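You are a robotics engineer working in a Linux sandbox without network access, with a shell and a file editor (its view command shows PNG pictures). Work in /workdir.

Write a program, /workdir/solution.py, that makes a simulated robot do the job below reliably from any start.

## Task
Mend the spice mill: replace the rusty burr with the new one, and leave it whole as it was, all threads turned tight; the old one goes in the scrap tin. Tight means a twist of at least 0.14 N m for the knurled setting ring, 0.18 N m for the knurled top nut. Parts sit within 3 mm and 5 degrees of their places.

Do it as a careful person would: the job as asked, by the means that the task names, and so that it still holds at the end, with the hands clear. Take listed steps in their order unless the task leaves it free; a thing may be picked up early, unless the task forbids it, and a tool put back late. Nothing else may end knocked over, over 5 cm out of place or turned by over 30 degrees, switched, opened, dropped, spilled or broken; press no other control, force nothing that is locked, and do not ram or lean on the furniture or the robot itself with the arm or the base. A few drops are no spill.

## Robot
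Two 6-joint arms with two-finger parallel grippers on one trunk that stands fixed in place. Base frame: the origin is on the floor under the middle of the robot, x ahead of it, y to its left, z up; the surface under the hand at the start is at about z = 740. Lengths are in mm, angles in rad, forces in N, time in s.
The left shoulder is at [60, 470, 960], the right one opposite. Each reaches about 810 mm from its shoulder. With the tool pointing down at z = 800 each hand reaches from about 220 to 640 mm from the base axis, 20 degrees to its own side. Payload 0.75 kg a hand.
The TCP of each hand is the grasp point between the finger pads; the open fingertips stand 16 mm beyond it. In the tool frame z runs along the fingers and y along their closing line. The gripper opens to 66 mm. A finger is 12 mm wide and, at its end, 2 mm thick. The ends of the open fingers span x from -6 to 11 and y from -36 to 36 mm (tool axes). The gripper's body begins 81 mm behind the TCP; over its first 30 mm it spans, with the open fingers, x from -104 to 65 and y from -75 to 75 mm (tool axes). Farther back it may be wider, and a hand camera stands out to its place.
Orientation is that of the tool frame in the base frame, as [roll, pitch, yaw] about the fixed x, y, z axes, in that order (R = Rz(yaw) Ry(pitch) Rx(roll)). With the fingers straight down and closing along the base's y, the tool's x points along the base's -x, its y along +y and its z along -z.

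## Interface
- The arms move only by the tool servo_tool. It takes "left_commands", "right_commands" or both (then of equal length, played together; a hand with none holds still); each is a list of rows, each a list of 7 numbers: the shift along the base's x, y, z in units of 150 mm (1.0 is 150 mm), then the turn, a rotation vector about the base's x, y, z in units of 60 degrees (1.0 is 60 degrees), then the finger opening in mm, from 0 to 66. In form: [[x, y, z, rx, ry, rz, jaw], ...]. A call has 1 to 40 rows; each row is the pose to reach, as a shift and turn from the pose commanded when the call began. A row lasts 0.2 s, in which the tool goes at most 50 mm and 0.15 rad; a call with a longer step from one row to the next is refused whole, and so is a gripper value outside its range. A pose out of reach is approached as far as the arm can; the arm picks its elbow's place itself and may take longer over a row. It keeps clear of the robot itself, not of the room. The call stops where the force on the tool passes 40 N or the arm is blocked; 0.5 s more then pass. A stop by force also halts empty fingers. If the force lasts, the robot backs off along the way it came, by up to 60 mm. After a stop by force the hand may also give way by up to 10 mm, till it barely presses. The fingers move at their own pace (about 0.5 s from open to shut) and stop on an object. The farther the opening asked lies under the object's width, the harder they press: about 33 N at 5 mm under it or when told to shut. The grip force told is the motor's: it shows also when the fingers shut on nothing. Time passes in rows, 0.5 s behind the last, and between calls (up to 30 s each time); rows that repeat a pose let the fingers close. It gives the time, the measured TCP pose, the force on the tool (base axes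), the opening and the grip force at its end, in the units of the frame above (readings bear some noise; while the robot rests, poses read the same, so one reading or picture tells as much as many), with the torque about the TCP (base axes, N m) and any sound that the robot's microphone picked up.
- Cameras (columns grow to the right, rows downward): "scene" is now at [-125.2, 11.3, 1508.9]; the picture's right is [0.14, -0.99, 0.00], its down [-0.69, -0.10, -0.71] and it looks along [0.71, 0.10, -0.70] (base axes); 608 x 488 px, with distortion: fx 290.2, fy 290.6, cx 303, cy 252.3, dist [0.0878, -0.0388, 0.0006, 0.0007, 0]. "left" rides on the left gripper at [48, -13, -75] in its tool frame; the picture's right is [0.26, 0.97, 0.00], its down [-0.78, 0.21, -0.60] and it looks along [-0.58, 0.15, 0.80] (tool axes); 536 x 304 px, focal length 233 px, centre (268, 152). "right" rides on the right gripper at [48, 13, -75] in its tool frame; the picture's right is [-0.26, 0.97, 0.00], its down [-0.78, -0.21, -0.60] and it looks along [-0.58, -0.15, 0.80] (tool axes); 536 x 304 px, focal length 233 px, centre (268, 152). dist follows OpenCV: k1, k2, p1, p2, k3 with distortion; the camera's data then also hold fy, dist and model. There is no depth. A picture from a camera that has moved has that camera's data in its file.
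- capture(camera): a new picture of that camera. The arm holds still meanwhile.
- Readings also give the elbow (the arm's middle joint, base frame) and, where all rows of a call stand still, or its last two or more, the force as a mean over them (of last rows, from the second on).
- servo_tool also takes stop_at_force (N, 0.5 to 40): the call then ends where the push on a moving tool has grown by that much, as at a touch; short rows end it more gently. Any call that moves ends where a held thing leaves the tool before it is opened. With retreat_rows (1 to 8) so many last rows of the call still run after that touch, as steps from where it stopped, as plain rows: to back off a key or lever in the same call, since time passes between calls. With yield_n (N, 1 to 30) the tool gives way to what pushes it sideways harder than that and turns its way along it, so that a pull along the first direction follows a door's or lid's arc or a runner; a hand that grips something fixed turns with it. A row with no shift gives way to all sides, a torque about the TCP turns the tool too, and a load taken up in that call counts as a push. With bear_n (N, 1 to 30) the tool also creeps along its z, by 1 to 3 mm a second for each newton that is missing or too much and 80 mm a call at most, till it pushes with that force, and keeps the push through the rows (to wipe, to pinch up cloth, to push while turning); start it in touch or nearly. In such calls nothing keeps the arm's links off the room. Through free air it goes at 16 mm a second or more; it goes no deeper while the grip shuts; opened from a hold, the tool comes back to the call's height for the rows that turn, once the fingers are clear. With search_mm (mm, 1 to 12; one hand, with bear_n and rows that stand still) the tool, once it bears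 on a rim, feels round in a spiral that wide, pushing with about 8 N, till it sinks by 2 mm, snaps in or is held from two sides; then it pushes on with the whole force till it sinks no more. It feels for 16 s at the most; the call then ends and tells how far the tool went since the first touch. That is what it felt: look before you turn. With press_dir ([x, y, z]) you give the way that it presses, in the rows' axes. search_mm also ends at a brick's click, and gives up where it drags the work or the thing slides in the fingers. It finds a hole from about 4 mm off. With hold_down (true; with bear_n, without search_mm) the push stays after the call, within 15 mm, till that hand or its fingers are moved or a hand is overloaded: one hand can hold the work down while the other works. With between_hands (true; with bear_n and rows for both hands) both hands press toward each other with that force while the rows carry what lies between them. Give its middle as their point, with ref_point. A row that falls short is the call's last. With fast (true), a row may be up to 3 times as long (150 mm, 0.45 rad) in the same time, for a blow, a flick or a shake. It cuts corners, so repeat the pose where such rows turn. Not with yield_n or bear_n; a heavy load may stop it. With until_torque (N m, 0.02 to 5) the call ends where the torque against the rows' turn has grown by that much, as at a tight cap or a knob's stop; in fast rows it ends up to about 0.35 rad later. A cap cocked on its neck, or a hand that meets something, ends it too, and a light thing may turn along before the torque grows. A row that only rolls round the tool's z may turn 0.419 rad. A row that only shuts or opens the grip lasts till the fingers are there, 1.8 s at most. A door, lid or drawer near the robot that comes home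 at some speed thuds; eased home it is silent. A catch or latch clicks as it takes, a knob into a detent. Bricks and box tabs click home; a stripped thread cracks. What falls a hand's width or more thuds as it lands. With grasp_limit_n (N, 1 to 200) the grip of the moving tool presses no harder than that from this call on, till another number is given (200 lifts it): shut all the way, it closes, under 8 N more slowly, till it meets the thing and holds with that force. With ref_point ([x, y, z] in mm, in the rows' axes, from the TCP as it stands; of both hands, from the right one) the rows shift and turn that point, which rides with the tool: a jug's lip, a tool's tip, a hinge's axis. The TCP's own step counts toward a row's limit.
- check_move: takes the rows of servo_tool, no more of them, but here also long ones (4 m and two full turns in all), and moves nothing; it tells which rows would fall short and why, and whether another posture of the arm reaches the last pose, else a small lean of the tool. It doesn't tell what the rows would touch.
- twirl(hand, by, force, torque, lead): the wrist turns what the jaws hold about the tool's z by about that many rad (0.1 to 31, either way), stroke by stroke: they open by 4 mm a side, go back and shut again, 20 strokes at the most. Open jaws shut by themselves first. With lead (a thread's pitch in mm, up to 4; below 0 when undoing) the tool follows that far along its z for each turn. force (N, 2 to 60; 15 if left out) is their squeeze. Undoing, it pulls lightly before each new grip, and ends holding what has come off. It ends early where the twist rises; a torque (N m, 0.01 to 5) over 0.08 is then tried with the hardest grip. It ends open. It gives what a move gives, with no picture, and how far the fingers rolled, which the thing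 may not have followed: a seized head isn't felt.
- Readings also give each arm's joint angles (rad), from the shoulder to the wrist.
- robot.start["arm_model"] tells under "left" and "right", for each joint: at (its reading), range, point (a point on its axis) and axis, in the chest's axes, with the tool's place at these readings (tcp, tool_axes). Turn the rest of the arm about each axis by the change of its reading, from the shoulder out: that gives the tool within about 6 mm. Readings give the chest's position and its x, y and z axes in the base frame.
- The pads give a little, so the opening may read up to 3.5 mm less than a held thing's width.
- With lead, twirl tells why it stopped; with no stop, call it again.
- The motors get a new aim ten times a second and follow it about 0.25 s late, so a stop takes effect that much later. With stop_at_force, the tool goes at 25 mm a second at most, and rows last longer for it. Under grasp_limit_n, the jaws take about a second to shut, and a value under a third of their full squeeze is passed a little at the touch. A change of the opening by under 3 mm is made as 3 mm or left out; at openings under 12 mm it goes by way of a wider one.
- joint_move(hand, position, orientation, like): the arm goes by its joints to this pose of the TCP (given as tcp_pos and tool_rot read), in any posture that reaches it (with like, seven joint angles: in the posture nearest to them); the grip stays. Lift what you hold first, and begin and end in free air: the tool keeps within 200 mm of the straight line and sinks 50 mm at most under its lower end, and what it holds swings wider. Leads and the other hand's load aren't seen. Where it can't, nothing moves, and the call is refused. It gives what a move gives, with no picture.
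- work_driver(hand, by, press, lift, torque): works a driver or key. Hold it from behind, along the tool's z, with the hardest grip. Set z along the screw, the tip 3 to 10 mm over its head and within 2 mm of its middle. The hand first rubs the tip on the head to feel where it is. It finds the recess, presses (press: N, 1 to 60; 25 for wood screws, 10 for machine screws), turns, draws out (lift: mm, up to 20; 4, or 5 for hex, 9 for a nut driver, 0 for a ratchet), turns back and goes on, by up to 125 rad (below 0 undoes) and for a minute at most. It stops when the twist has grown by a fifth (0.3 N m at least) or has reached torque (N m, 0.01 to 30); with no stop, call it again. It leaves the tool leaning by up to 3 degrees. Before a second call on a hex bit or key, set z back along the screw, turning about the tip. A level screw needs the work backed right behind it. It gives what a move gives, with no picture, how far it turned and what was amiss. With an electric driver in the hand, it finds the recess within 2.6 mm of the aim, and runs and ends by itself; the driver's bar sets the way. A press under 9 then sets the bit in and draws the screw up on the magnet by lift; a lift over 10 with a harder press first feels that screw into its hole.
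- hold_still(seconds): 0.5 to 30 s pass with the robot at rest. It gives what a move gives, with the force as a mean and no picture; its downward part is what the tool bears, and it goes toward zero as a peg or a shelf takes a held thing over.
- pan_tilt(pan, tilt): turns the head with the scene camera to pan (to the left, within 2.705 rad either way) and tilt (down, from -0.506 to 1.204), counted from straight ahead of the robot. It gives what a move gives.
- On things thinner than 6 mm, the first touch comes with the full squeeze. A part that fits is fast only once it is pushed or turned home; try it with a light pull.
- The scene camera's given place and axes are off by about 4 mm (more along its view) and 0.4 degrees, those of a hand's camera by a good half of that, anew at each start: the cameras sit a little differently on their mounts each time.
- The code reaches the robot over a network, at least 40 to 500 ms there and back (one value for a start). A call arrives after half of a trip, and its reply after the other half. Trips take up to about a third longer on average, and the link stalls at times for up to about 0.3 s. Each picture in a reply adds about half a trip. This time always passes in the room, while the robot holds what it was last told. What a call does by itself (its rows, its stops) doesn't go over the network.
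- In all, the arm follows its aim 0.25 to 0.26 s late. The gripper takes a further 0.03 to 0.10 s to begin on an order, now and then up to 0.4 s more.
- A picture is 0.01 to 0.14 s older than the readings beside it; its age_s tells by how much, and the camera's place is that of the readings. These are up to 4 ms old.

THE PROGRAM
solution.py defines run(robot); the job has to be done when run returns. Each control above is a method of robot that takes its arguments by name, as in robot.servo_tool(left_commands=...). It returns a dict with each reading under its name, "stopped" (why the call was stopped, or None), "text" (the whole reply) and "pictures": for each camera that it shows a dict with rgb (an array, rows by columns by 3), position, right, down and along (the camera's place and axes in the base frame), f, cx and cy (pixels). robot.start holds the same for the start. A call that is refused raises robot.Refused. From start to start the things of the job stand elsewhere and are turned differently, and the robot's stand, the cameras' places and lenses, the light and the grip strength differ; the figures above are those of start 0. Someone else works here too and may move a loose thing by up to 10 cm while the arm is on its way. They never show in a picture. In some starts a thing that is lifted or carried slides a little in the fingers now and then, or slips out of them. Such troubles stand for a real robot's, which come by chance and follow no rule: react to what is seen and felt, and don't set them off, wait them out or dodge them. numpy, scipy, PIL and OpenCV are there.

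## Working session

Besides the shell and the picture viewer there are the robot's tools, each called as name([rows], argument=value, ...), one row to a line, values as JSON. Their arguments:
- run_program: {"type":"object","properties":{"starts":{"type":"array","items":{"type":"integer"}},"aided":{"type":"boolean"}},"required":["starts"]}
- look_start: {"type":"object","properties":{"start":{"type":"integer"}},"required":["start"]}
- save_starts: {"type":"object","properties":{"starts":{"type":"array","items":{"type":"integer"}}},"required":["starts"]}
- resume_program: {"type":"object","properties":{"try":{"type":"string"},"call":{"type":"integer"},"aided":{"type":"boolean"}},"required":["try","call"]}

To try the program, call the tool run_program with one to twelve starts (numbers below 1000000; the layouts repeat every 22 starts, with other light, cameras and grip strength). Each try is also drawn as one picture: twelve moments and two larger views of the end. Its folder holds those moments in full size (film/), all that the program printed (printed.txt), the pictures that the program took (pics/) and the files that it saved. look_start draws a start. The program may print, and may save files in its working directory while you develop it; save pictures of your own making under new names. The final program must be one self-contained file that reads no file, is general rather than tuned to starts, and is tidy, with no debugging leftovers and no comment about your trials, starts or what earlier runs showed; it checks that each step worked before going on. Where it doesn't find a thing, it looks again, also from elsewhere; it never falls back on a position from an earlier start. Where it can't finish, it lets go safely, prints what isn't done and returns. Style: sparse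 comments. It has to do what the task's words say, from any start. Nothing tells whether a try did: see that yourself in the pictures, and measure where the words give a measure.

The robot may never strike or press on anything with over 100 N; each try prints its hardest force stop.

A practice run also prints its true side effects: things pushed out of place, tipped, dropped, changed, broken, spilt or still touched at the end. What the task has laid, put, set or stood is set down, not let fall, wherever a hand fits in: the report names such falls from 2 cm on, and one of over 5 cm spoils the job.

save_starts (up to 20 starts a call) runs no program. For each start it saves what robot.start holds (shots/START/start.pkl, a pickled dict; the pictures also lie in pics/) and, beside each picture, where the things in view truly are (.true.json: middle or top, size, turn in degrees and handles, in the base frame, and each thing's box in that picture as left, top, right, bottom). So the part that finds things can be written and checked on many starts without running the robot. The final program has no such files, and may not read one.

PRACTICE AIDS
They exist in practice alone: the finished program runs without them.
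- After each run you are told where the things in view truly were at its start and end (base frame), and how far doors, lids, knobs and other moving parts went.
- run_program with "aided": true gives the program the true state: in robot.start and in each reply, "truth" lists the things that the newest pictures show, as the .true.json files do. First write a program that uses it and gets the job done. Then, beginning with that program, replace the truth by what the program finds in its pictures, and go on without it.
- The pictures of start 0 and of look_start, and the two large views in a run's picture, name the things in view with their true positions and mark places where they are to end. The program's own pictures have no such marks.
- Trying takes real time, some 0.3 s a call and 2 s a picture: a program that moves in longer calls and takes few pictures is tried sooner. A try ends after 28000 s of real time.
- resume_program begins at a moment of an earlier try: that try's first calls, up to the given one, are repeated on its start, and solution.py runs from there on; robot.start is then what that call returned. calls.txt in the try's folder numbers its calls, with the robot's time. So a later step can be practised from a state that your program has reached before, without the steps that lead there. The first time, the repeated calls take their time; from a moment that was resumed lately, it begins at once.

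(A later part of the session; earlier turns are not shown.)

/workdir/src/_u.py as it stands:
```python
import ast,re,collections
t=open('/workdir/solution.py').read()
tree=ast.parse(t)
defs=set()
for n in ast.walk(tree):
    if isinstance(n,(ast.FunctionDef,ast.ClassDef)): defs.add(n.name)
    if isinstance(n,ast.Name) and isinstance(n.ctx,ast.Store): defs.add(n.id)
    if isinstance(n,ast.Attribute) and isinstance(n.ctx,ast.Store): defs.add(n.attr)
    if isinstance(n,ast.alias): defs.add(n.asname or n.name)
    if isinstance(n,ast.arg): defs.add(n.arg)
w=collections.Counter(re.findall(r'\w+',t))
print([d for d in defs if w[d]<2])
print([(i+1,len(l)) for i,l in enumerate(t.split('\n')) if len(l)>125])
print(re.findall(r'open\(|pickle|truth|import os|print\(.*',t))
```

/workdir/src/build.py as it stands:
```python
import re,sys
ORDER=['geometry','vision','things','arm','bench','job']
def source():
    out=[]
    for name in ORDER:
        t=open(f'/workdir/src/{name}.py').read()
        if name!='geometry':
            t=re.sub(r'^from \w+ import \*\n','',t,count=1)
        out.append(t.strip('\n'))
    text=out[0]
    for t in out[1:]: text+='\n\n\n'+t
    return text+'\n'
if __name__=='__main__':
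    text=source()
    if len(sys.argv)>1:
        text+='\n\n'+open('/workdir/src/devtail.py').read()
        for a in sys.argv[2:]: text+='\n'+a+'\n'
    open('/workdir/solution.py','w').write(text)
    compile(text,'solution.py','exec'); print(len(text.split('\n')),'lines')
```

```bash
cd /workdir && cat src/job.py
```

```text
from bench import *

STROKE, TIGHT, ATTEMPTS = 2.7, 0.27, 8
PINCH, BACK_OFF = np.array([4, 0, 11]), pose((0, 0, -55))


class Job(Bench):
    def __init__(self, robot):
        super().__init__(robot)
        self.done, self.fallen, self.lost, self.tried, self.doubts = set(), set(), [], [], Counter()

    def steps(self):
        """Each step, as a method with its arguments, and what it is for."""
        return {(self.overview,): 'find the mill and the tin',
                (self.find_spare,): 'find the new burr',
                (self.measure_mill,): 'measure the mill',
                **{(self.take_off, part): f'take off the {part.name}' for part in (*ON_TOP[::-1], OLD_BURR)},
                (self.scrap,): 'put the rusty burr in the scrap tin',
                (self.fetch,): 'fetch the new burr',
                **{(self.put_on, part): f'fit the {part.name}' for part in (NEW_BURR, HOPPER)},
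                (self.align_hopper,): 'set the hopper straight',
                **{(self.put_on, part): f'fit the {part.name}' for part in ON_TOP[1:]},
                (self.align_crank,): 'set the crank straight'}

    def overview(self):
        for arm in self.link.arms:
            arm.anchor()
        self.first = next(self.head_pictures())
        self.scene_search(MILL)
        self.scene_search(TIN)

    def find_spare(self):
        arm = self.right
        arm.forget()
        self.places.pop(self.as_it_lies(NEW_BURR), None)
        self.scene_search(TRAY)
        self.locate(arm, TRAY, ROUND_VIEWS, swing=0.15)
        self.note(NEW_BURR, self.places[TRAY])
        self.locate(arm, NEW_BURR, CLOSE_VIEWS)
        self.touch(arm, self.places[NEW_BURR][:3, 3], OPEN)

    def measure_mill(self):
        arm = self.left
        arm.forget()
        self.locate(arm, MILL, ROUND_VIEWS, swing=1.1)
        for room, part, arms in (HANDOVER, OLD_BURR, self.link.arms), (PARKING, HOPPER, [arm]):
            self.places.pop(room, None)
            for spot in self.free_spots(part, arms)[:1]:
                self.places[room] = spot
        self.touch(arm, self.on_mill(MILL.height)[:3, 3], 0)
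        self.locate(arm, MILL, CLOSE_VIEWS, drift=3)
        self.read_lettering()

    def touch(self, arm, point, jaw):
        """Touches a surface of known height with the fingertips, to learn how far they are from the camera."""
        tip = np.array([4, 0, FINGERTIP])
        above = arm.stance(point + (0, 0, 14), 0, 0, tip)
        arm.travel(above, point[2] + 50, jaw)
        arm.settle(above, tip, across=1.5, along=4)
        if not arm.lower(arm.raised(above, -12), 18) or abs(apply(arm.tool, tip)[2] - point[2]) > 11:
            raise Trouble('the fingertips did not touch where they should')
        arm.learn_height(tip, point[2])
        arm.go(arm.raised(above, 35), 80, OPEN)

    # Gripping and letting go

    def rolls_for(self, arm, part, *places):
        """The wrist's rolls for gripping a part at the first place and holding it at the others, best first."""
        if not part.period:
            return [STROKE, 1.4, 0, -1.4, -STROKE] if part.pitch else [0, 0.5, -0.5, 1, -1, 1.4, -1.4]
        rolls = [[wrap(yaw_of(T) + flip - arm.bearing(T[:3, 3])) for T in places] for flip in (0, np.pi)]
        return [first for first, *_ in sorted(rolls, key=lambda some: np.abs(some).max())]

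    def lean_for(self, arm, part):
        """The hand leans when it takes a part as it will where the part is to go."""
        if arm is self.left:
            return part.lean
        return arm.lean_of(arm.stance(self.places[TIN][:3, 3] + (0, 0, 40), FAR_LEAN)) if part is OLD_BURR else FAR_LEAN

    def gripping(self, arm, part, place, roll):
        pads = (1 if part.pitch else 2.5, 0, 10)
        return arm.stance(apply(place, (0, 0, part.grip - 10)), self.lean_for(arm, part), roll, pads, part.lean > 0)

    def holding(self, arm, place, roll=None):
        """The stance that holds the part upright at the place, turned like it unless it is round or a roll is given."""
        mouth, held = (0, 0, arm.held.bore), arm.tool @ arm.grip
        if roll is None:
            turn = yaw_of(place) - arm.bearing(place[:3, 3]) - yaw_of(held) + arm.bearing(held[:3, 3])
            roll = wrap(arm.roll_of(arm.tool) + turn) if arm.held.period else arm.spin
        return arm.stance(apply(place, mouth), arm.lean, roll, apply(arm.grip, mouth), arm.held.lean > 0)

    def shut_on(self, arm, part, place, goal):
        """Grips the part, trying higher if the fingers meet something wider and lower if they miss it."""
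        arm.go(goal, 30)
        for _ in range(3):
            arm.settle(goal, (0, 0, 10))
            if norm(gap(arm.tool, arm.forward(goal))[:3]) > (14 if part is HOPPER else 7):
                raise Trouble(f'the fingers did not get round the {part.name}')
            if part not in self.mounted and part.grip < FINGERTIP + 5:  # a low part is taken with the tips on the table
                touched = arm.lower(arm.raised(goal, -3), 11)
                floor = apply(arm.tool, (4, 0, FINGERTIP))[2] - place[2, 3]
                if not touched or floor > 7:
                    raise Trouble(f'the fingertips did not meet the table at the {part.name}')
                place = moved(place, dz=floor)
            arm.relax(jaw=0)
            excess = arm.reading('opening') - part.width
            if abs(excess) < 1.7:
                return arm.hold(part, place, arm.lean_of(goal))
            arm.relax(part.width + SLACK)
            goal = arm.raised(goal, 3 * np.sign(excess))
        raise Trouble(f'the fingers missed the {part.name}')

    def handy(self, arm, part, place):
        """The roll with which the arm can take the part if it stands there, or None."""
        for roll in () if place is None else self.rolls_for(arm, part, place, self.places[MILL]):
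            with suppress(Trouble):
                goal = self.gripping(arm, part, place, roll)
                if arm.lean_of(goal) < 2 * self.lean_for(arm, part) + 0.03 and self.has_room([arm.forward(goal)], part):
                    return roll

    def handy_first(self, spots, arm, part):
        return sorted(spots, key=lambda spot: self.handy(arm, part, spot) is None)

    def pick(self, arm, part):
        for _ in range(5):
            if (roll := self.handy(arm, part, self.places.get(part))) is None:
                self.shift(self.as_it_lies(part), arm)
                continue
            self.locate(arm, part, ((0.1, roll, 200), (0.1, roll, 45)), drift=8, swing=0.08)
            if (roll := self.handy(arm, part, self.places[part])) is not None:
                goal = self.gripping(arm, part, self.places[part], roll)
                self.approach(arm, arm.raised(goal, 6), part, part.width + SLACK)
                self.shut_on(arm, part, self.places[part], goal)
                return arm.rise()
        raise Trouble(f'the {part.name} lies badly')

    def can_set_down(self, arm, place, roll, margin):
        with suppress(Trouble):
            goal = self.holding(arm, place, roll)
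            return abs(arm.lean_of(goal) - arm.lean) < 0.21 and self.has_room([arm.forward(goal)], margin=margin)

    def set_down(self, arm, place, roll):
        part, arm.spin = arm.held, roll
        arm.travel(self.holding(arm, moved(place, dz=22)))
        self.check_grip(arm, arm.look())
        if not arm.lower(self.holding(arm, moved(place, dz=-2)), 16) or abs(self.height(arm) + TABLE - place[2, 3]) > 10:
            raise Trouble(f'the {part.name} did not come to rest where it should')
        self.note(part, arm.tool @ arm.grip)
        arm.let_go()
        self.locate(arm, part, ((arm.lean, arm.roll_of(arm.tool), 45),), drift=3, swing=0.05)

    def lay_aside(self, arm):
        part, T = arm.held, arm.tool @ arm.grip
        self.places.pop({HOPPER: PARKING, OLD_BURR: HANDOVER}.get(part), None)
        if taker := {OLD_BURR: self.right, NEW_BURR: self.left}.get(part):
            spots = self.handy_first(self.free_spots(part, self.link.arms), taker, part)
        else:
            spots = self.free_spots(part, [arm], yaw_of(T) - arm.bearing(T[:3, 3]))
        rolls = [arm.spin] if part.period else [arm.spin] + self.rolls_for(arm, part)
        for margin, spot, roll in product((20, 13, 5), spots, rolls):
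            if self.can_set_down(arm, spot, roll, margin):
                return self.set_down(arm, spot, roll)
        for room in HANDOVER, PARKING:
            self.places.pop(room, None)
        raise Trouble(f'there is no room for the {part.name}')

    # Parts that lie badly

    def can_pinch(self, arm, thing, tool):
        way = [tool] + [moved(tool @ BACK_OFF, dz=dz) for dz in (0, 50, 100, 150)]
        tips = apply(tool, [(4, side * (thing.width + SLACK) / 2, FINGERTIP) for side in (-1, 1)])
        return tips[:, 2].min() > TABLE and self.has_room(way, thing) and all(arm.reach(T) is not None for T in way[:2])

    def takes(self, arm, thing, rough):
        """For each angle, the cost and pose of the best pinch at the part's waist, or roughly at its middle."""
        (x, y, z), at = ((0, 0, thing.height / 2), HERE) if rough else (thing.waist, thing.at)
        for angle in np.arange(-3.15, 3.1, 0.15):
            options = []
            for spin in np.arange(48) * np.pi / 24:
                pinch = upright(x, 0, z, spin) @ pose((0, y, 0), rot((0, angle, 0)) @ DOWN)
                tool = self.places[thing] @ at @ pinch @ pose(-PINCH)
                repeats = sum(norm(gap(tool, tried) * (1, 1, 1, 60, 60, 60)) < 20 for tried in self.tried)
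                across = 0.5 * abs(np.sin(spin)) * bool(thing.period and not thing.tipped)
                if tool[2, 2] < -0.55:
                    options.append((np.arccos(-tool[2, 2]) + 3 * abs(tool[2, 1]) + across + 2 * repeats, tool))
            yield from islice((option for option in by_cost(options) if self.can_pinch(arm, thing, option[1])), 1)

    def plans(self, arm, thing, taker, takes):
        """Ways to put the part down, best first: nearly upright, or else in the open with its top toward the arm."""
        part, lie, plans = thing.family[0], self.places[thing] @ thing.at, []
        self.link.call('pan_tilt', pan=0.05, tilt=0.85)
        roomy = self.free_spots(replace(part, middle=0), [arm], room_wanted=120)[:10:2]
        handy = self.handy_first(self.free_spots(replace(part, middle=0), [arm, taker]), taker, part)[:3]
        for (cost, take), yaw, pitch in product(takes, np.arange(8) * np.pi / 4, np.linspace(-0.9, 0.9, 13)):
            put = pose(R=rot((0, 0, yaw)) @ rot((0, pitch, 0)) @ DOWN)
            T = put @ inv(take) @ lie
            X = apply(T, part.shape.corners)
            foot = np.r_[(X.min(0) + X.max(0))[:2] / 2, X[:, 2].min()]
            for member in part.family:
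                miss = abs(tilt_of(T) - member.tipped)
                if miss < member.steady:
                    for rank, spot in enumerate(roomy if member.tipped else handy + roomy):
                        away = T[:3, 2] @ unit((spot[:3, 3] - arm.points[0]) * (1, 1, 0)) * bool(member.tipped)
                        plans.append((cost + abs(pitch) + 5 * member.tipped + 4 * miss + away + rank / 10, take,
                                      moved(put, *spot[:3, 3] - foot)))
        return ((take, put) for _, take, put in by_cost(plans) if self.can_pinch(arm, thing, put))

    def shift(self, thing, taker):
        """Moves a part to where the taker can get at it, and turns it toward upright."""
        arms = sorted(self.link.arms, key=lambda arm: arm.distance(self.places[thing][:3, 3]) + 120 * (arm is not taker))
        self.rest(*arms)
        for rough, arm in product([False, True] if 2 * thing.radius < OPEN else [False], arms):
            takes = list(self.takes(arm, thing, rough))
            if takes and (plan := next(self.plans(arm, thing, taker, takes), None)):
                self.carry(arm, thing, *plan, OPEN if rough else thing.width + SLACK + 4)
                return self.search(thing)
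        self.search(thing)
        raise Trouble(f'the hand cannot get at the {thing.name}')

    def carry(self, arm, thing, take, put, jaw):
        self.tried.append(take)
        back = inv(self.places[thing])
        arm.travel(arm.reach(take @ BACK_OFF), jaw=jaw)
        self.glance(arm, thing, arm.look(), drift=5, swing=0.06)
        take = self.places[thing] @ back @ take
        goal = arm.inverse(take, arm.q)
        if not arm.meets(arm.inverse(take @ pose((0, 0, -8)), arm.q), 40):
            arm.go(goal, 30)
            arm.settle(goal, PINCH)
            arm.relax(jaw=0)
            if arm.reading('opening') > 1:
                arm.hold(thing, self.places[thing], None)
            else:
                arm.relax(jaw)
        arm.go(arm.inverse(take @ BACK_OFF, arm.q), 80)
        if arm.held:
            goal = arm.raised(arm.reach(put), 14)
            arm.travel(goal)
            arm.lower(goal, 35)
            self.note(thing, arm.tool @ arm.grip)
            arm.let_go()
            arm.go(arm.inverse(arm.tool @ BACK_OFF, arm.q), 80)

    # Taking the mill apart

    def on_mill(self, height):
        return moved(self.places[MILL], dz=height)

    def height(self, arm):
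        return (arm.tool @ arm.grip)[2, 3] - TABLE

    def place_of(self, part):
        return self.places[MILL] @ self.mounted[part]

    def close_in(self, part, roll):
        """From just above the part, sees whether the mill has slid, and grips."""
        arm = self.left
        self.glance(arm, MILL, arm.look())
        self.shut_on(arm, part, self.place_of(part), self.gripping(arm, part, self.place_of(part), roll))

    def grasp_on_mill(self, part, roll=None):
        arm = self.left
        roll = self.rolls_for(arm, part, self.place_of(part))[0] if roll is None else roll
        arm.travel(arm.raised(self.gripping(arm, part, self.place_of(part), roll), 12), jaw=part.width + SLACK)
        self.close_in(part, roll)

    def regrip(self, part, roll):
        arm = self.left
        arm.let_go()
        arm.go(arm.raised(arm.q, 12), 60)
        arm.roll(roll)
        self.close_in(part, roll)

    def wound(self, part, angle):
        """Records that the part was turned on its thread by this angle; tells whether it is at the top."""
        top = part.seat + part.thread
        height = np.clip(self.mounted[part][2, 3] + part.pitch * angle / 2 / np.pi, part.seat, top)
        self.mounted[part] = upright(0, 0, height)
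        return height == top

    def is_on_thread(self, part):
        return part in self.mounted and part.pitch and self.mounted[part][2, 3] < part.seat + part.thread

    def comes_loose(self):
        """Pulls lightly at the held part, and lets up if it stays."""
        arm = self.left
        z = arm.tool[2, 3]
        for pull in 7, 11, 15, 19:
            arm.go(arm.raised(arm.q, z + pull - arm.tool[2, 3]), 20)
            if arm.tool[2, 3] > z + 4:
                return True
            if arm.reading('ft_force')[2] < -9:
                break
        arm.relax()
        return False

    def unscrew(self, part):
        self.grasp_on_mill(part, -STROKE)
        if not self.is_on_thread(part) and self.comes_loose():
            return
        for _ in range(16):
            self.left.roll(STROKE)
            if self.wound(part, 2 * STROKE) and self.comes_loose():
                return
            self.regrip(part, -STROKE)
        raise Trouble(f'the {part.name} does not come loose')

    def lift_off(self):
        arm = self.left
        arm.go(self.holding(arm, self.on_mill(TIP - arm.held.bore + 10), arm.spin), 70)
        del self.mounted[arm.held]
        arm.rise()

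    def take_off(self, lowest):
        """Takes the part off the mill, after whatever is above it."""
        for part in [part for part in reversed(self.mounted) if part.seat >= lowest.seat]:
            self.done.discard((self.put_on, part))
            self.inspect()
            if part.pitch:
                self.unscrew(part)
            else:
                self.grasp_on_mill(part)
            self.lift_off()
            self.lay_aside(self.left)

    # The burrs

    def is_scrapped(self):
        return self.lies_in(self.places[self.as_it_lies(OLD_BURR)], TIN, 10)

    def scrap(self):
        arm = self.right
        self.scene_search(TIN)
        self.locate(arm, TIN, ((FAR_LEAN, 0, 190), (FAR_LEAN, 0, 90)), drift=10, swing=0.15)
        if OLD_BURR in self.fallen or not self.is_scrapped():
            self.fallen.discard(OLD_BURR)
            self.pick(arm, OLD_BURR)
            self.set_down(arm, moved(self.places[TIN], dz=FLOOR), 0)
            self.locate(arm, TIN, ((FAR_LEAN, 0, 90),), drift=4, swing=0.05)
        if not self.is_scrapped():
            raise Trouble('the rusty burr is not in the tin')

    def fetch(self):
        place = self.places.get(NEW_BURR)
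        if self.handy(self.left, NEW_BURR, place) is None or self.lies_in(place, TRAY):
            self.locate(self.right, TRAY, ((0.25, 0, 170),), drift=6, swing=0.05)
            self.pick(self.right, NEW_BURR)
            self.lay_aside(self.right)
        self.inspect()

    # Putting the mill together

    def over_spindle(self, height):
        part = self.left.held
        return self.holding(self.left, self.on_mill(height), None if part.period else self.rolls_for(self.left, part)[0])

    def line_up(self, part):
        """Brings the held part's bore just over the spindle's tip."""
        arm, entry = self.left, TIP - part.bore
        arm.travel(self.over_spindle(entry + 30))
        pic = arm.look()
        if not self.check_grip(arm, pic):
            raise Trouble(f'the {part.name} has slid in the fingers')
        if not self.glance(arm, MILL, pic, drift=2, swing=0.004):
            self.locate(arm, MILL, CLOSE_VIEWS, drift=3)
            arm.travel(self.over_spindle(entry + 30))
        arm.go(self.over_spindle(entry + 6), 60)
        arm.settle(self.over_spindle(entry + 6), apply(arm.grip, (0, 0, part.bore)), across=0.8, along=2.5)

    def feel(self):
        """Lets the arm feel for the hole; tells whether the part sank."""
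        arm, before = self.left, self.height(self.left)
        arm.send([arm.aim] * 3, bear_n=6, search_mm=4, press_dir=[0, 0, -1])
        return self.height(arm) < before - 1.5

    def slide_down(self, part):
        """Lowers the part past the spindle's steps, till it is pressed lightly on its seat or its thread."""
        arm, rest = self.left, part.seat + part.thread
        self.mounted[part] = upright(0, 0, rest)
        past = [step - part.bore - 7 for step in (TIP, SHOULDER, *range(FLATS, 0, -14)) if step - part.bore - 7 > rest]
        for height in past + [rest - 3, rest - 6, rest - 9, rest - 9]:
            if height < self.height(arm) and arm.meets(self.over_spindle(height), 20 if height > 100 else 40):
                if self.height(arm) < rest + 2:
                    return
                if not self.feel():
                    break
        if abs(self.height(arm) - rest) > 4.5:
            raise Trouble(f'the {part.name} does not go down the spindle')
        arm.press()

    def catch_thread(self, part):
        arm = self.left
        for _ in range(2):
            arm.roll(-STROKE, 0.3)
            if not self.comes_loose():
                return self.wound(part, -2 * STROKE)
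            arm.roll(STROKE)
            arm.lower(self.over_spindle(part.seat + part.thread), 8)
            self.feel()
            arm.press()
        raise Trouble(f'the {part.name} does not catch its thread')

    def tighten(self, friction):
        """Turns on in small steps, bearing down so that the mill does not spin; gives the twist that was reached."""
        arm, twists = self.left, np.zeros(1)
        arm.press()
        while len(twists) < 12 and twists[-2:].mean() < TIGHT and sum(twists > 0.11) < 5:
            arm.roll(arm.aim[5] - 0.11)
            twists = np.r_[twists, arm.reading('torque')[2] - friction]
        return np.sort(twists)[-2:].mean()

    def screw_down(self, part):
        arm, free, stopped, reached, margin = self.left, [], False, 0, 0.04
        for _ in range(24):
            if arm.q[5] < -1.5 or reached > 0.11:
                self.regrip(part, STROKE)
            before = arm.q[5]
            if stopped:
                reached = self.tighten(np.clip(np.mean(free or [0.07]), 0.04, 0.1))
                stopped = reached > 0.11
            elif arm.roll(-STROKE, 0.3, until_torque=0.1):
                free.append(float(arm.reading('torque')[2]))
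            else:
                stopped = True
            self.wound(part, arm.q[5] - before)
            if reached > part.torque + margin:
                if self.mounted[part][2, 3] > part.seat + 2.5:
                    raise Trouble(f'the {part.name} jams on its thread')
                self.mounted[part] = upright(0, 0, part.seat)
                return
            if reached > 0.11:
                margin /= 2
        raise Trouble(f'the {part.name} does not get tight')

    def redo(self, step, fault):
        """Has a step done again, though not over and over."""
        self.doubts[step] += 1
        if self.doubts[step] < 4:
            self.done.discard(step)
            raise Trouble(fault)
        print(f'Left as it is: {fault}.')

    def put_on(self, part):
        arm = self.left
        self.take_off(part)
        self.pick(arm, part)
        self.line_up(part)
        self.slide_down(part)
        if part.pitch:
            self.catch_thread(part)
            self.screw_down(part)
        arm.let_go()
        pics = self.inspect()
        if part in (HOPPER, RING, NUT):
            likeness, _ = self.measure(part, pics, self.mounted[part], (0.5, 0.5, 1.5, 0.02, 0.02, 0.05))
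            if likeness < 0.3:
                self.redo((self.put_on, part), f'the {part.name} does not seem to be seated')
        if part is RING and abs(yaw_of(self.mounted[HOPPER])) > 0.07:
            self.redo((self.align_hopper,), 'the hopper seems to be turned')

    def align_hopper(self):
        arm = self.left
        self.take_off(RING)
        for _ in range(4):
            self.inspect()
            if abs(yaw_of(self.mounted[HOPPER])) < 0.04:
                return
            self.grasp_on_mill(HOPPER)
            arm.go(arm.q - np.r_[[0] * 5, yaw_of(inv(self.places[MILL]) @ arm.tool @ arm.grip)])
            arm.let_go()

    def align_crank(self):
        """The nut drags the crank round by its play: eases the nut, sets the crank right and tightens the nut again."""
        arm, aim = self.left, 0.0
        for tolerance, gain in (0.04, 0), (0.045, 0.4), (0.055, 0.4), (0.06, None):
            self.inspect()
            turn = yaw_of(self.mounted[CRANK])
            if self.clamped and abs(turn) < tolerance:
                return
            if gain is None:
                return self.redo((self.align_crank,), 'the crank seems to be askew')
            aim = np.clip(aim - gain * turn, -0.07, 0.07)
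            self.grasp_on_mill(NUT, -STROKE)
            self.wound(NUT, 1.4)
            arm.roll(1.4 - STROKE)
            arm.let_go()
            knob = self.on_mill(CRANK.seat) @ upright(0, 0, 0, aim) @ pose((-80, 0, 24))
            goal = arm.stance(knob[:3, 3], 0, self.rolls_for(arm, CRANK, knob)[0], (2.5, 0, 10))
            arm.travel(goal, jaw=56)
            arm.settle(goal, (0, 0, 10))
            arm.relax(jaw=0)
            arm.relax(jaw=56)
            self.grasp_on_mill(NUT, STROKE)
            self.screw_down(NUT)
            arm.let_go()

    # When a step fails

    def feel_for(self, part, height):
        """Tells by shutting the fingers whether the part is on the spindle at this height."""
        arm = self.left
        goal = self.gripping(arm, part, self.on_mill(height), 0)
        arm.travel(arm.raised(goal, 12), jaw=OPEN)
        arm.go(goal, 30)
        arm.settle(goal, (0, 0, 10))
        arm.relax(jaw=0)
        width = arm.reading('opening')
        arm.relax(OPEN)
        return abs(width - part.width) < 3

    def find_on_spindle(self, part):
        """Looks for the part on the spindle, and feels for a round one, whose metal may not stand out there."""
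        pics, rest = [self.view(self.left, MILL, self.places[MILL], *view) for view in CLOSE_VIEWS], part.seat + part.thread
        heights = [rest] + [step - part.bore for step in (FLATS, SHOULDER) if step - part.bore > rest]
        poses = [self.best_turn(part, pics, height, part.period / 2) for height in heights]
        alike, height, yaw = max((*self.measure(part, pics, T, (0.5, 0.5, 4, 0.05, 0.05, 0.1)), yaw_of(T)) for T in poses)
        if alike > 0.4:
            self.mounted[part] = upright(0, 0, max(height, rest), yaw)
        elif not part.period and self.feel_for(part, rest):
            self.mounted[part] = upright(0, 0, rest)
        return part in self.mounted

    def find(self, part):
        """Looks for a part that fell: on the spindle, on the table, and else in the hopper, by lifting that off."""
        thing = self.as_it_lies(part)
        distance = apart(self.places[thing], self.places[MILL])
        if distance < 60 and self.find_on_spindle(part):
            return
        with suppress(Unseen):
            return self.search(thing)
        if distance < 130 and part.seat > HOPPER.seat and self.mounted:
            self.done.discard((self.align_hopper,))
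            self.take_off(next(iter(self.mounted)))
            with suppress(Unseen):
                self.search(thing)

    def free_hand(self, arm):
        """Sets down what the hand holds, or leaves it on the mill, and goes up."""
        part = None if self.is_on_thread(arm.held) else arm.held
        if part and (arm.has_dropped() or arm.lean is None):
            if not arm.has_dropped():
                arm.lower(arm.q, 250)
            self.mounted.pop(part, None)
            self.note(part, arm.tool @ arm.grip)
            self.lost.append(part.family[0])
            self.fallen.add(part.family[0])
        elif part and (part not in self.mounted or self.comes_loose()):
            if part in self.mounted:
                self.lift_off()
            self.lay_aside(arm)
        arm.let_go()
        arm.rise()

    def recover(self):
        for arm in self.link.arms:
            self.free_hand(arm)
            arm.anchor()
        while self.lost:
            self.find(self.lost[-1])
            self.lost.pop()

    def attempt(self, step, name):
        try:
            step[0](*step[1:])
        except Exception as trouble:
            print(f'Trying to {name}: {trouble}.')
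            return False
        self.done.add(step)
        return True

    def withdraw(self):
        for arm in self.link.arms:
            with suppress(Exception):
                self.free_hand(arm)
            with suppress(Exception):
                if arm.held and not arm.has_dropped():
                    arm.lower(arm.q, 250)
                arm.let_go()
                self.rest(arm)

    def work(self):
        steps, failures, worked = self.steps(), Counter(), True
        while (left := [step for step in steps if step not in self.done]) and failures[left[0]] < ATTEMPTS:
            worked = self.attempt(left[0] if worked else (self.recover,), steps[left[0]])
            failures[left[0]] += not worked
        self.withdraw()
        print('Not done: ' + '; '.join(steps[step] for step in left) + '.' if left else 'The mill is mended.')


def run(robot):
    Job(robot).work()
```

```bash
cd /workdir && python src/build.py && python src/_u.py && cp solution.py old/final_b.py && python -c "import ast;ast.parse(open('solution.py').read())" && head -30 solution.py && cat src/bench.py
```

```text
1850 lines
['run']
[]
["print(f'Left as it is: {fault}.')", "print(f'Trying to {name}: {trouble}.')", "print('Not done: ' + '; '.join(steps[step] for step in left) + '.' if left else 'The mill is mended.')"]
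"""Mends the spice mill: the left arm strips and rebuilds it, the right arm brings and removes the burrs."""
from collections import Counter
from contextlib import suppress
from dataclasses import dataclass, replace
from itertools import islice, product

import cv2
import numpy as np
from numpy.linalg import inv, norm
from scipy.linalg import block_diag

TABLE, HERE = 740, np.eye(4)


class Trouble(Exception):
    """A step did not work."""


class Unseen(Trouble):
    """A thing was not found."""


def rot(v):
    return cv2.Rodrigues(np.asarray(v, float))[0]


def rotvec(R):
    s = np.array([R[2, 1] - R[1, 2], R[0, 2] - R[2, 0], R[1, 0] - R[0, 1]]) / 2
    angle = np.arctan2(norm(s), (np.trace(R) - 1) / 2)
    if angle > 3:
from arm import *

FAR_LEAN = 0.4
PLINTH = 245  # the robot's own stand reaches about this far forward

# Views as lean, roll and the TCP's distance above the thing.
CLOSE_VIEWS = (0.1, -1.1, 55), (0.1, 1.1, 55)
ROUND_VIEWS = ((0.3, 0, 170), (0.25, 0, 70), (0.1, -1.4, 60), (0.1, -2.8, 60), (0.65, -1.0, 90), (0.65, 0.9, 90),
               (0.1, 2.4, 60), (0.1, 1.1, 55))

# Changes of lean and roll for another look, as where glare hides a thing.
SIDESTEPS = (0.2, 0.7), (0.35, -0.6), (0, 1.5)


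def pick_best(findings, sure, least, thing):
    """The first finding whose score is sure, or else the best."""
    found = [(least,)]
    for finding in findings:
        found.append(finding)
        if finding[0] > sure:
            break
    best = max(found, key=lambda finding: finding[0])
    if len(best) == 1:
        raise Unseen(f'the {thing.name} is not to be seen')
    return best


class Bench:
    """What is where, and the looks that tell."""

    def __init__(self, robot):
        self.link = Link(robot)
        self.left, self.right = Arm(self.link, 'left'), Arm(self.link, 'right')
        self.places, self.first, self.lettering = {}, None, None
        self.mounted = {part: upright(0, 0, part.seat) for part in (OLD_BURR, *ON_TOP)}

    # What is known

    @property
    def clamped(self):
        return NUT in self.mounted and self.mounted[NUT][2, 3] < NUT.seat + 0.1

    def looks(self, part):
        return DROOPING_CRANK if part is CRANK and not self.clamped else part.fitted or part.shape

    def model(self, thing, without=None):
        model = [(thing.shape, thing.at)]
        if thing is MILL:
            model += [(self.looks(part), T) for part, T in self.mounted.items() if part is not without]
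        if thing is TRAY and not self.as_it_lies(NEW_BURR):
            model.append((NEW_BURR.shape, upright(0, 0, FLOOR)))
        return model

    def as_it_lies(self, part):
        return next((thing for thing in part.family if thing in self.places), None)

    def lies_in(self, T, box, margin=0):
        return box in self.places and np.all(abs(apply(inv(self.places[box]), T[:3, 3])[:2]) < box.inside - margin)

    def resting(self, thing, T):
        """The thing's pose under T, on the table or in the tray or the tin."""
        boxed = thing.width and (self.lies_in(T, TRAY) or self.lies_in(T, TIN))
        return upright(T[0, 3], T[1, 3], TABLE + FLOOR * bool(boxed), yaw_of(T))

    def note(self, thing, T):
        self.places.pop(self.as_it_lies(thing), None)
        self.places[thing] = self.resting(thing, T)

    def around(self, thing=None):
        """The other things that stand on the table."""
        away = [thing, *self.mounted, *(arm.held for arm in self.link.arms)]
        return [other for other in self.places if not any(member in away for member in other.family)]

    def others(self, pic, thing, arm=None):
        """The rest of what is known to be near the camera's view, in its frame."""
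        view = inv(pic.camera)
        others = [entry for other in self.around(thing) for entry in placed(self.model(other), view @ self.places[other])]
        if arm and arm.held not in (None, thing):
            others += placed(self.model(arm.held), inv(arm.lens) @ arm.grip)
        return others

    def cloud(self, thing):
        return corners_of(placed(self.model(thing), self.places[thing]))

    def has_room(self, tools, thing=None, margin=12):
        """Whether the hand keeps off the table and the things in each of the tool's poses; the fingers may meet this one."""
        clouds = {other: self.cloud(other) for other in self.around()}
        points = np.vstack(list(clouds.values()))
        needs = np.vstack([np.tile((other is not thing, margin, margin), (len(X), 1)) for other, X in clouds.items()])
        corners = [corner for box in HAND[1:] for corner in product(*box.T)]
        for tool in tools:
            X = apply(inv(tool), points)[:, None]
            gaps = norm(np.maximum(np.maximum(HAND[:, 0] - X, X - HAND[:, 1]), 0), axis=2)
            x, y, z = apply(tool, corners).T
            if np.any(gaps < needs) or np.any(z < TABLE + np.select([abs(y) > SPAN + 90, x < PLINTH], [200, 70], 11)):
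                return False
        return True

    # Getting about

    def rest(self, *arms):
        for arm in arms:
            goal = arm.stance(arm.points[0] * (1, 1, 0) + (280, 70, TABLE + 310))
            if norm(gap(arm.tool, arm.forward(goal))[:3]) > 30:
                arm.travel(goal)

    def nearest(self, place):
        return min(self.link.arms, key=lambda arm: arm.distance(place[:3, 3]) + 80 * (arm is self.right))

    def approach(self, arm, goal, thing, jaw):
        """Goes to a stance at the thing: just over its top if the way is short and free, else high up."""
        self.rest(self.left if arm is self.right else self.right)
        way = [arm.forward(q) for q in np.linspace(arm.q, goal, 12)]
        low = apart(way[0], way[-1]) < 130 and thing not in (MILL, *self.mounted) and self.has_room(way, thing)
        arm.travel(goal, TABLE + thing.height + 25 if low else TRANSIT, jaw)

    def view(self, arm, thing, place, lean, roll, distance):
        for far in distance + np.arange(0, 200, 20):
            goal = arm.stance(place[:3, 3] + (0, 0, thing.height), lean, roll, (12 - 0.48 * far, 0, far))
            if self.has_room([arm.forward(goal)], thing, 20):
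                break
        self.approach(arm, goal, thing, None if arm.held else OPEN)
        return arm.look()

    # Finding things

    def hide_known(self, pic, thing):
        for other in self.around(thing):
            if other.height and not (thing.width and other in (TRAY, TIN)):
                pic.hide(apply(inv(pic.camera), self.cloud(other)))
        return pic

    def head_pictures(self):
        self.rest(self.left, self.right)
        for pan, tilt in (0.05, 0.85), (-0.25, 0.8), (0.35, 0.8):
            self.link.call('pan_tilt', pan=pan, tilt=tilt)
            yield self.link.capture('scene')

    def candidates(self, thing):
        """Places where the head's camera may show the thing, with scores; it should have bare wood round it."""
        model, spread = self.model(thing), np.diag([8, 8, 0.1, 0.001, 0.001, 0.3]) ** 2
        for pic in self.head_pictures():
            points, room = bare_table(pic)
            self.hide_known(pic, thing)
            for _ in range(3):
                if fit := best_fit(pic, model, upright(540, 60, TABLE), spread, 400, thing.period / 2,
                                   self.others(pic, thing), (3, 2, 2)):
                    T = pic.camera @ fit.pose
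                    ring = abs(norm(points - T[:3, 3], axis=1) - thing.radius - 15) < 10
                    yield fit.score * min(1, np.sum(room[ring] > 0) / (0.55 * ring.sum() + 1)), T
                    pic.hide(corners_of(placed(model, fit.pose)))

    def scene_search(self, thing):
        _, T = pick_best(self.candidates(thing), 0.65, 0.4, thing)
        if thing is MILL and self.lettering is not None:  # the bare body looks alike from all sides
            T = upright(*T[:3, 3], yaw_of(self.places[MILL]))
        self.note(thing, T)

    def hints(self, thing):
        """Places where a lost part may be: where it was, and where the head's or a hand's camera shows its like."""
        last, boxes = self.places[thing], [box for box in (TRAY, TIN) if box in self.places]
        yield from (self.places[box] for box in boxes if self.lies_in(last, box))
        pic = self.hide_known(next(self.head_pictures()), thing)
        points = last[:3, 3] + (0, 0, thing.family[0].height / 2) + grid(510, 3)
        patch = *thing.patch, points, newcomers(pic, self.first, points)
        yield from patches(pic, *patch)
        yield last
        yield from (self.places[box] for box in boxes if apart(last, self.places[box]) < 250)
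        for place in last, moved(self.places[MILL], 110):
            for roll in 0, 0.9, -0.9:
                pic = self.view(self.nearest(place), thing, place, 0.2, roll, 240)
                yield from patches(self.hide_known(pic, thing), *patch)

    def recognise(self, part, place):
        """Looks closely at the place; gives the likeness of the part there, the way it lies and its pose."""
        arm, place = self.nearest(place), self.resting(part, place)
        pics = [self.view(arm, part, place, 0.1, roll, 85) for roll in (-1.1, 1.1)]
        sights = [(self.hide_known(pic, part), self.others(pic, part)) for pic in pics]
        found = []
        for member in part.family:
            for yaw in np.arange(0, member.period + 0.01, 3.5 / part.radius):
                start = place @ upright(0, 0, 0, yaw) @ pose((-member.middle, 0, 0))
                surplus, alike, T = joint_scan(sights, self.model(member), start)
                if member.grain:
                    top = np.mean([grain(pic, apply(T, (0, 0, part.height))) for pic in pics], 0)
                    surplus -= 20 * norm(np.log(top / member.grain))
                found.append((surplus, alike, T, member))
        return max(found, key=lambda entry: entry[0])[1:]

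    def sightings(self, thing):
        visited = []
        for place in self.hints(thing):
            within_reach = place[0, 3] > 220 and self.nearest(place).distance(place[:3, 3]) < 740
            if within_reach and all(apart(place, other) > 20 for other in visited):
                visited.append(place)
                yield self.recognise(thing.family[0], place)

    def search(self, thing):
        """Finds a thing that is not where it was."""
        if not thing.width:
            return self.scene_search(thing)
        _, T, member = pick_best(self.sightings(thing), 0.42, 0.41 if thing.pitch else 0.34, thing)
        self.note(member, T)

    # Measuring

    def sight(self, survey, thing, pic):
        T, spread = survey.expect(pic.q)
        radius, swing = 3 * np.sqrt(np.diag(spread)[[0, 5]]) + (2, 0)
        fit = best_fit(pic, self.model(thing), pic.camera @ T, 4 * spread, radius, min(swing, thing.period / 2),
                       self.others(pic, thing, survey.arm))
        least = 0.25 if survey.sights and thing.width else 0.4  # from close by, a part lies in the hand's shadow
        return bool(fit and fit.likeness > least and survey.add(pic.q, fit))

    def glance(self, arm, thing, pic, drift=3.0, swing=0.03):
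        """Corrects the thing's place from one picture; tells whether it was seen."""
        survey = Survey(arm, self.places[thing], drift, swing)
        seen = self.sight(survey, thing, pic)
        self.note(thing, survey.place)
        return seen

    def locate(self, arm, thing, views, drift=6.0, swing=0.03):
        """Measures the thing's place from the views, searching for it if need be, and returns the pictures."""
        known = arm.errors, arm.doubt
        for sidestep in SIDESTEPS:
            survey, pics, missed = Survey(arm, self.places[thing], drift, swing), [], 0
            for lean, roll, distance in views:
                for view in (lean, roll), (lean + sidestep[0], roll - sidestep[1] * np.copysign(1, roll)):
                    pic = self.view(arm, thing, survey.place, *view, distance)
                    if self.sight(survey, thing, pic):
                        pics.append(pic)
                        break
                else:
                    missed += 1
                    if missed > len(pics) / 2:
                        break
            else:
                self.note(thing, survey.place)
                for pic in pics:
                    pic.camera = arm.camera(pic.q, arm.errors)
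                return pics
            arm.errors, arm.doubt, drift, swing = *known, 10, 0.3
            if sidestep != SIDESTEPS[-1]:
                self.search(thing)
            if thing not in self.places:
                break
        raise Trouble(f'the {thing.name} could not be measured')

    def on_spindle(self, pic, part, T):
        """The part's model, its pose T on the mill and the rest of the mill, in the camera's frame."""
        mill = inv(pic.camera) @ self.places[MILL]
        return [(part.fitted or part.shape, HERE)], mill @ T, placed(self.model(MILL, without=part), mill)

    def best_turn(self, part, pics, height, swing):
        """The part's pose on the spindle at this height, turned as the pictures show it."""
        poses = [upright(0, 0, height, yaw) for yaw in np.arange(-swing, swing + 0.01, 0.02)]
        return max(poses, key=lambda T: sum(evidence(pic, *self.on_spindle(pic, part, T)) for pic in pics))

    def measure(self, part, pics, T, spread):
        """How like the part the pictures are near its pose T on the spindle, and at which height."""
        fits = [(0, T[2, 3])] * len(pics)
        for i, pic in enumerate(pics):
            model, start, others = self.on_spindle(pic, part, T)
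            if fit := refine(pic, model, start, np.diag(spread) ** 2, others):
                fits[i] = fit.likeness, (T @ inv(start) @ fit.pose)[2, 3]
        return np.mean(fits, 0)

    def read_lettering(self):
        """Sees how the body is turned, by comparing the lettering round its waist with the first sight of it."""
        arm, mill = self.left, self.places[MILL]
        front = apply(mill, (0, -110, 140))
        arm.travel(arm.stance(front, 0.1, wrap(yaw_of(mill) + np.pi / 2 - arm.bearing(front))), jaw=OPEN)
        pic = arm.look()
        (body, *parts), T = self.model(MILL), inv(pic.camera) @ mill
        fit = refine(pic, [body], T, np.diag([3, 3, 2, 0.01, 0.01, 1e-4]) ** 2, placed(parts, T))
        if not fit:
            raise Trouble('the front of the mill is not to be seen')
        step, slack = 0.005, 140
        turn, z = np.meshgrid(np.arange(-1.6, 1.6, step), np.arange(35, 58))
        strip = pic.sample(pic.project(apply(fit.pose, np.dstack([37 * np.sin(turn), -37 * np.cos(turn), z]))))[..., 0]
        strip = strip - cv2.blur(strip, (61, 1))
        if self.lettering is None:
            self.lettering = strip[3:-3, slack:-slack]
        _, match, _, (column, _) = cv2.minMaxLoc(cv2.matchTemplate(strip, self.lettering, cv2.TM_CCOEFF_NORMED))
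        if match > 0.5:
            turn = upright(0, 0, 0, (column - slack) * step)
            self.places[MILL] = mill @ turn
            self.mounted = {part: inv(turn) @ T for part, T in self.mounted.items()}

    def inspect(self):
        """Measures where the mill is, and how its body, its hopper and its crank are turned."""
        pics = self.locate(self.left, MILL, CLOSE_VIEWS, drift=3)
        for part, swing in (HOPPER, 1.56), (CRANK, 0.48):
            if part in self.mounted and (part is HOPPER or self.clamped):
                self.mounted[part] = self.best_turn(part, pics, part.seat, swing)
        self.read_lettering()
        return pics

    def check_grip(self, arm, pic):
        """Sees how the held part sits in the fingers; tells whether that is nearly as it was gripped."""
        part, before, axes = arm.held, arm.grip, block_diag(arm.grip[:3, :3], arm.grip[:3, :3])
        sway = 0.1 if part is CRANK else 0.02
        spread = axes.T @ np.diag([1, 0.3, 0.7, 0.01, sway, 0.1 * bool(part.period) + 0.001]) ** 2 @ axes
        shape = part.fitted if part.fitted and apart(arm.tool, self.places[MILL]) < 40 else part.shape
        starts = [moved(before, dx, 0, dz) for dx, dz in ((0, 0), (-3, 0), (3, 0), (0, 4), (0, 8))]
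        starts += [turned(before, before[:3, :3] @ (0, -droop, 0), (0, 0, 10)) for droop in (0.25, 0.5) if part is CRANK]
        best = 0.3, before
        for start in starts:
            fit = refine(pic, [(shape, HERE)], inv(arm.lens) @ start, spread, self.others(pic, part, arm), (4, 3, 2))
            if fit:
                score = fit.likeness - 0.03 * norm(gap(before, arm.lens @ fit.pose) * (1, 1, 1, 5, 5, 0))
                best = max(best, (score, arm.lens @ fit.pose), key=lambda entry: entry[0])
        arm.grip = best[1]
        return norm(gap(before, arm.grip)[:3]) < 7 and norm(gap(before, arm.grip)[3:5]) < 0.2

    def free_spots(self, part, arms, yaw=0.0, room_wanted=65):
        """Places on the bare table that the arms reach, near the mill first; yaw counts from the first arm's bearing."""
        middles, room = bare_table(self.link.capture('scene'))
        yaws = yaw + arms[0].bearing(middles.T)
        feet = middles - part.middle * np.c_[np.cos(yaws), np.sin(yaws), 0 * yaws]
        for other in self.around(part):
            room = np.minimum(room, norm(middles - apply(self.places[other], (other.middle, 0, 0)), axis=1) - other.radius)
        to_mill = norm(feet - self.places[MILL][:3, 3], axis=1)
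        cost = to_mill + 3 * np.maximum(part.radius + room_wanted - room, 0) + 10 * np.maximum(part.berth - to_mill, 0)
        for arm in arms:
            farthest = 545 + 290 * (FAR_LEAN if arm is self.right else part.lean)
            cost += 10 * abs(arm.distance(feet) - np.clip(arm.distance(feet), 320, farthest))
        cost += 60 * np.maximum(part.radius + 25 - room, 0)
        cost[(room < part.radius + 12) | (middles[:, 0] < 275 + part.radius)] = np.inf
        spots = []
        while cost.min() < 1500 and len(spots) < 20:
            best = cost.argmin()
            spots.append(upright(*feet[best], yaws[best]))
            cost[norm(feet - feet[best], axis=1) < 30] = np.inf
        return spots
```

run_program(starts=[202,203])

```text
start 202: the program ran to its end; ended at 1483 s after 833 calls; force stops 0; side effects: none; picture: runs/056_start202/film.png
truly, at the start (base frame, mm): spice mill body middle [499.0, 115.0, 826.0], turned -138.0 degrees; new burr middle [493.0, -155.0, 761.0], turned -62.0 degrees; mill hopper middle [500.0, 115.0, 850.0], turned -138.0 degrees; mill crank middle [529.0, 142.0, 907.0], turned -138.0 degrees; knurled setting ring middle [500.0, 115.0, 884.0], turned -138.0 degrees; knurled top nut middle [500.0, 115.0, 910.0], turned -138.0 degrees; rusty burr middle [500.0, 115.0, 827.0], turned -138.0 degrees; scrap tin top [705.0, -235.0, 744.0], turned -90.0 degrees; spare part tray middle [493.0, -155.0, 746.0], turned -62.0 degrees
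truly, at the end (base frame, mm): spice mill body middle [499.0, 115.0, 826.0], turned -138.0 degrees; new burr middle [499.0, 114.0, 827.0], turned -16.0 degrees; mill hopper middle [499.0, 115.0, 850.0], turned -133.0 degrees; mill crank middle [528.0, 142.0, 907.0], turned -137.0 degrees; knurled setting ring middle [499.0, 114.0, 884.0], turned -7.0 degrees; knurled top nut middle [499.0, 114.0, 910.0], turned 136.0 degrees; rusty burr middle [709.0, -237.0, 761.0], turned 167.0 degrees; scrap tin top [705.0, -235.0, 744.0], turned -90.0 degrees; spare part tray middle [494.0, -155.0, 746.0], turned -62.0 degrees; small yellow t-shirt middle [662.0, 441.0, 774.0], its own corners (two of the hem, then the upper outer ends) [[662.0, 372.0, 742.0], [662.0, 429.0, 741.0], [756.0, 470.0, 741.0], [580.0, 382.0, 745.0]], the middle of its top edge [667.0, 532.0, 741.0], 21% lying open
Trying to fit the top nut: the top nut does not catch its thread.
Trying to fit the top nut: the top nut does not catch its thread.
The mill is mended.

start 203: the program ran to its end; ended at 1513 s after 740 calls; force stops 0; side effects: none; picture: runs/056_start203/film.png
truly, at the start (base frame, mm): spice mill body middle [412.0, 86.0, 826.0], turned -54.0 degrees; new burr middle [447.0, -111.0, 761.0], turned -107.0 degrees; mill hopper middle [413.0, 86.0, 850.0], turned -54.0 degrees; mill crank middle [389.0, 118.0, 907.0], turned -54.0 degrees; knurled setting ring middle [413.0, 86.0, 884.0], turned -54.0 degrees; knurled top nut middle [413.0, 86.0, 910.0], turned -54.0 degrees; rusty burr middle [413.0, 86.0, 827.0], turned -54.0 degrees; scrap tin top [608.0, -106.0, 744.0], turned -90.0 degrees; spare part tray middle [447.0, -111.0, 746.0], turned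 -107.0 degrees
truly, at the end (base frame, mm): spice mill body middle [411.0, 86.0, 826.0], turned -55.0 degrees; new burr middle [411.0, 86.0, 827.0], turned -79.0 degrees; mill hopper middle [411.0, 86.0, 850.0], turned -57.0 degrees; mill crank middle [388.0, 119.0, 907.0], turned -54.0 degrees; knurled setting ring middle [411.0, 86.0, 884.0], turned 93.0 degrees; knurled top nut middle [411.0, 86.0, 910.0], turned -137.0 degrees; rusty burr middle [613.0, -102.0, 761.0], turned -92.0 degrees; scrap tin top [608.0, -106.0, 744.0], turned -90.0 degrees; small yellow t-shirt middle [562.0, 541.0, 774.0], its own corners (two of the hem, then the upper outer ends) [[562.0, 472.0, 742.0], [562.0, 529.0, 741.0], [656.0, 570.0, 741.0], [480.0, 482.0, 745.0]], the middle of its top edge [567.0, 632.0, 741.0], 21% lying open; spare part tray middle [447.0, -111.0, 746.0], turned -107.0 degrees
The mill is mended.
```

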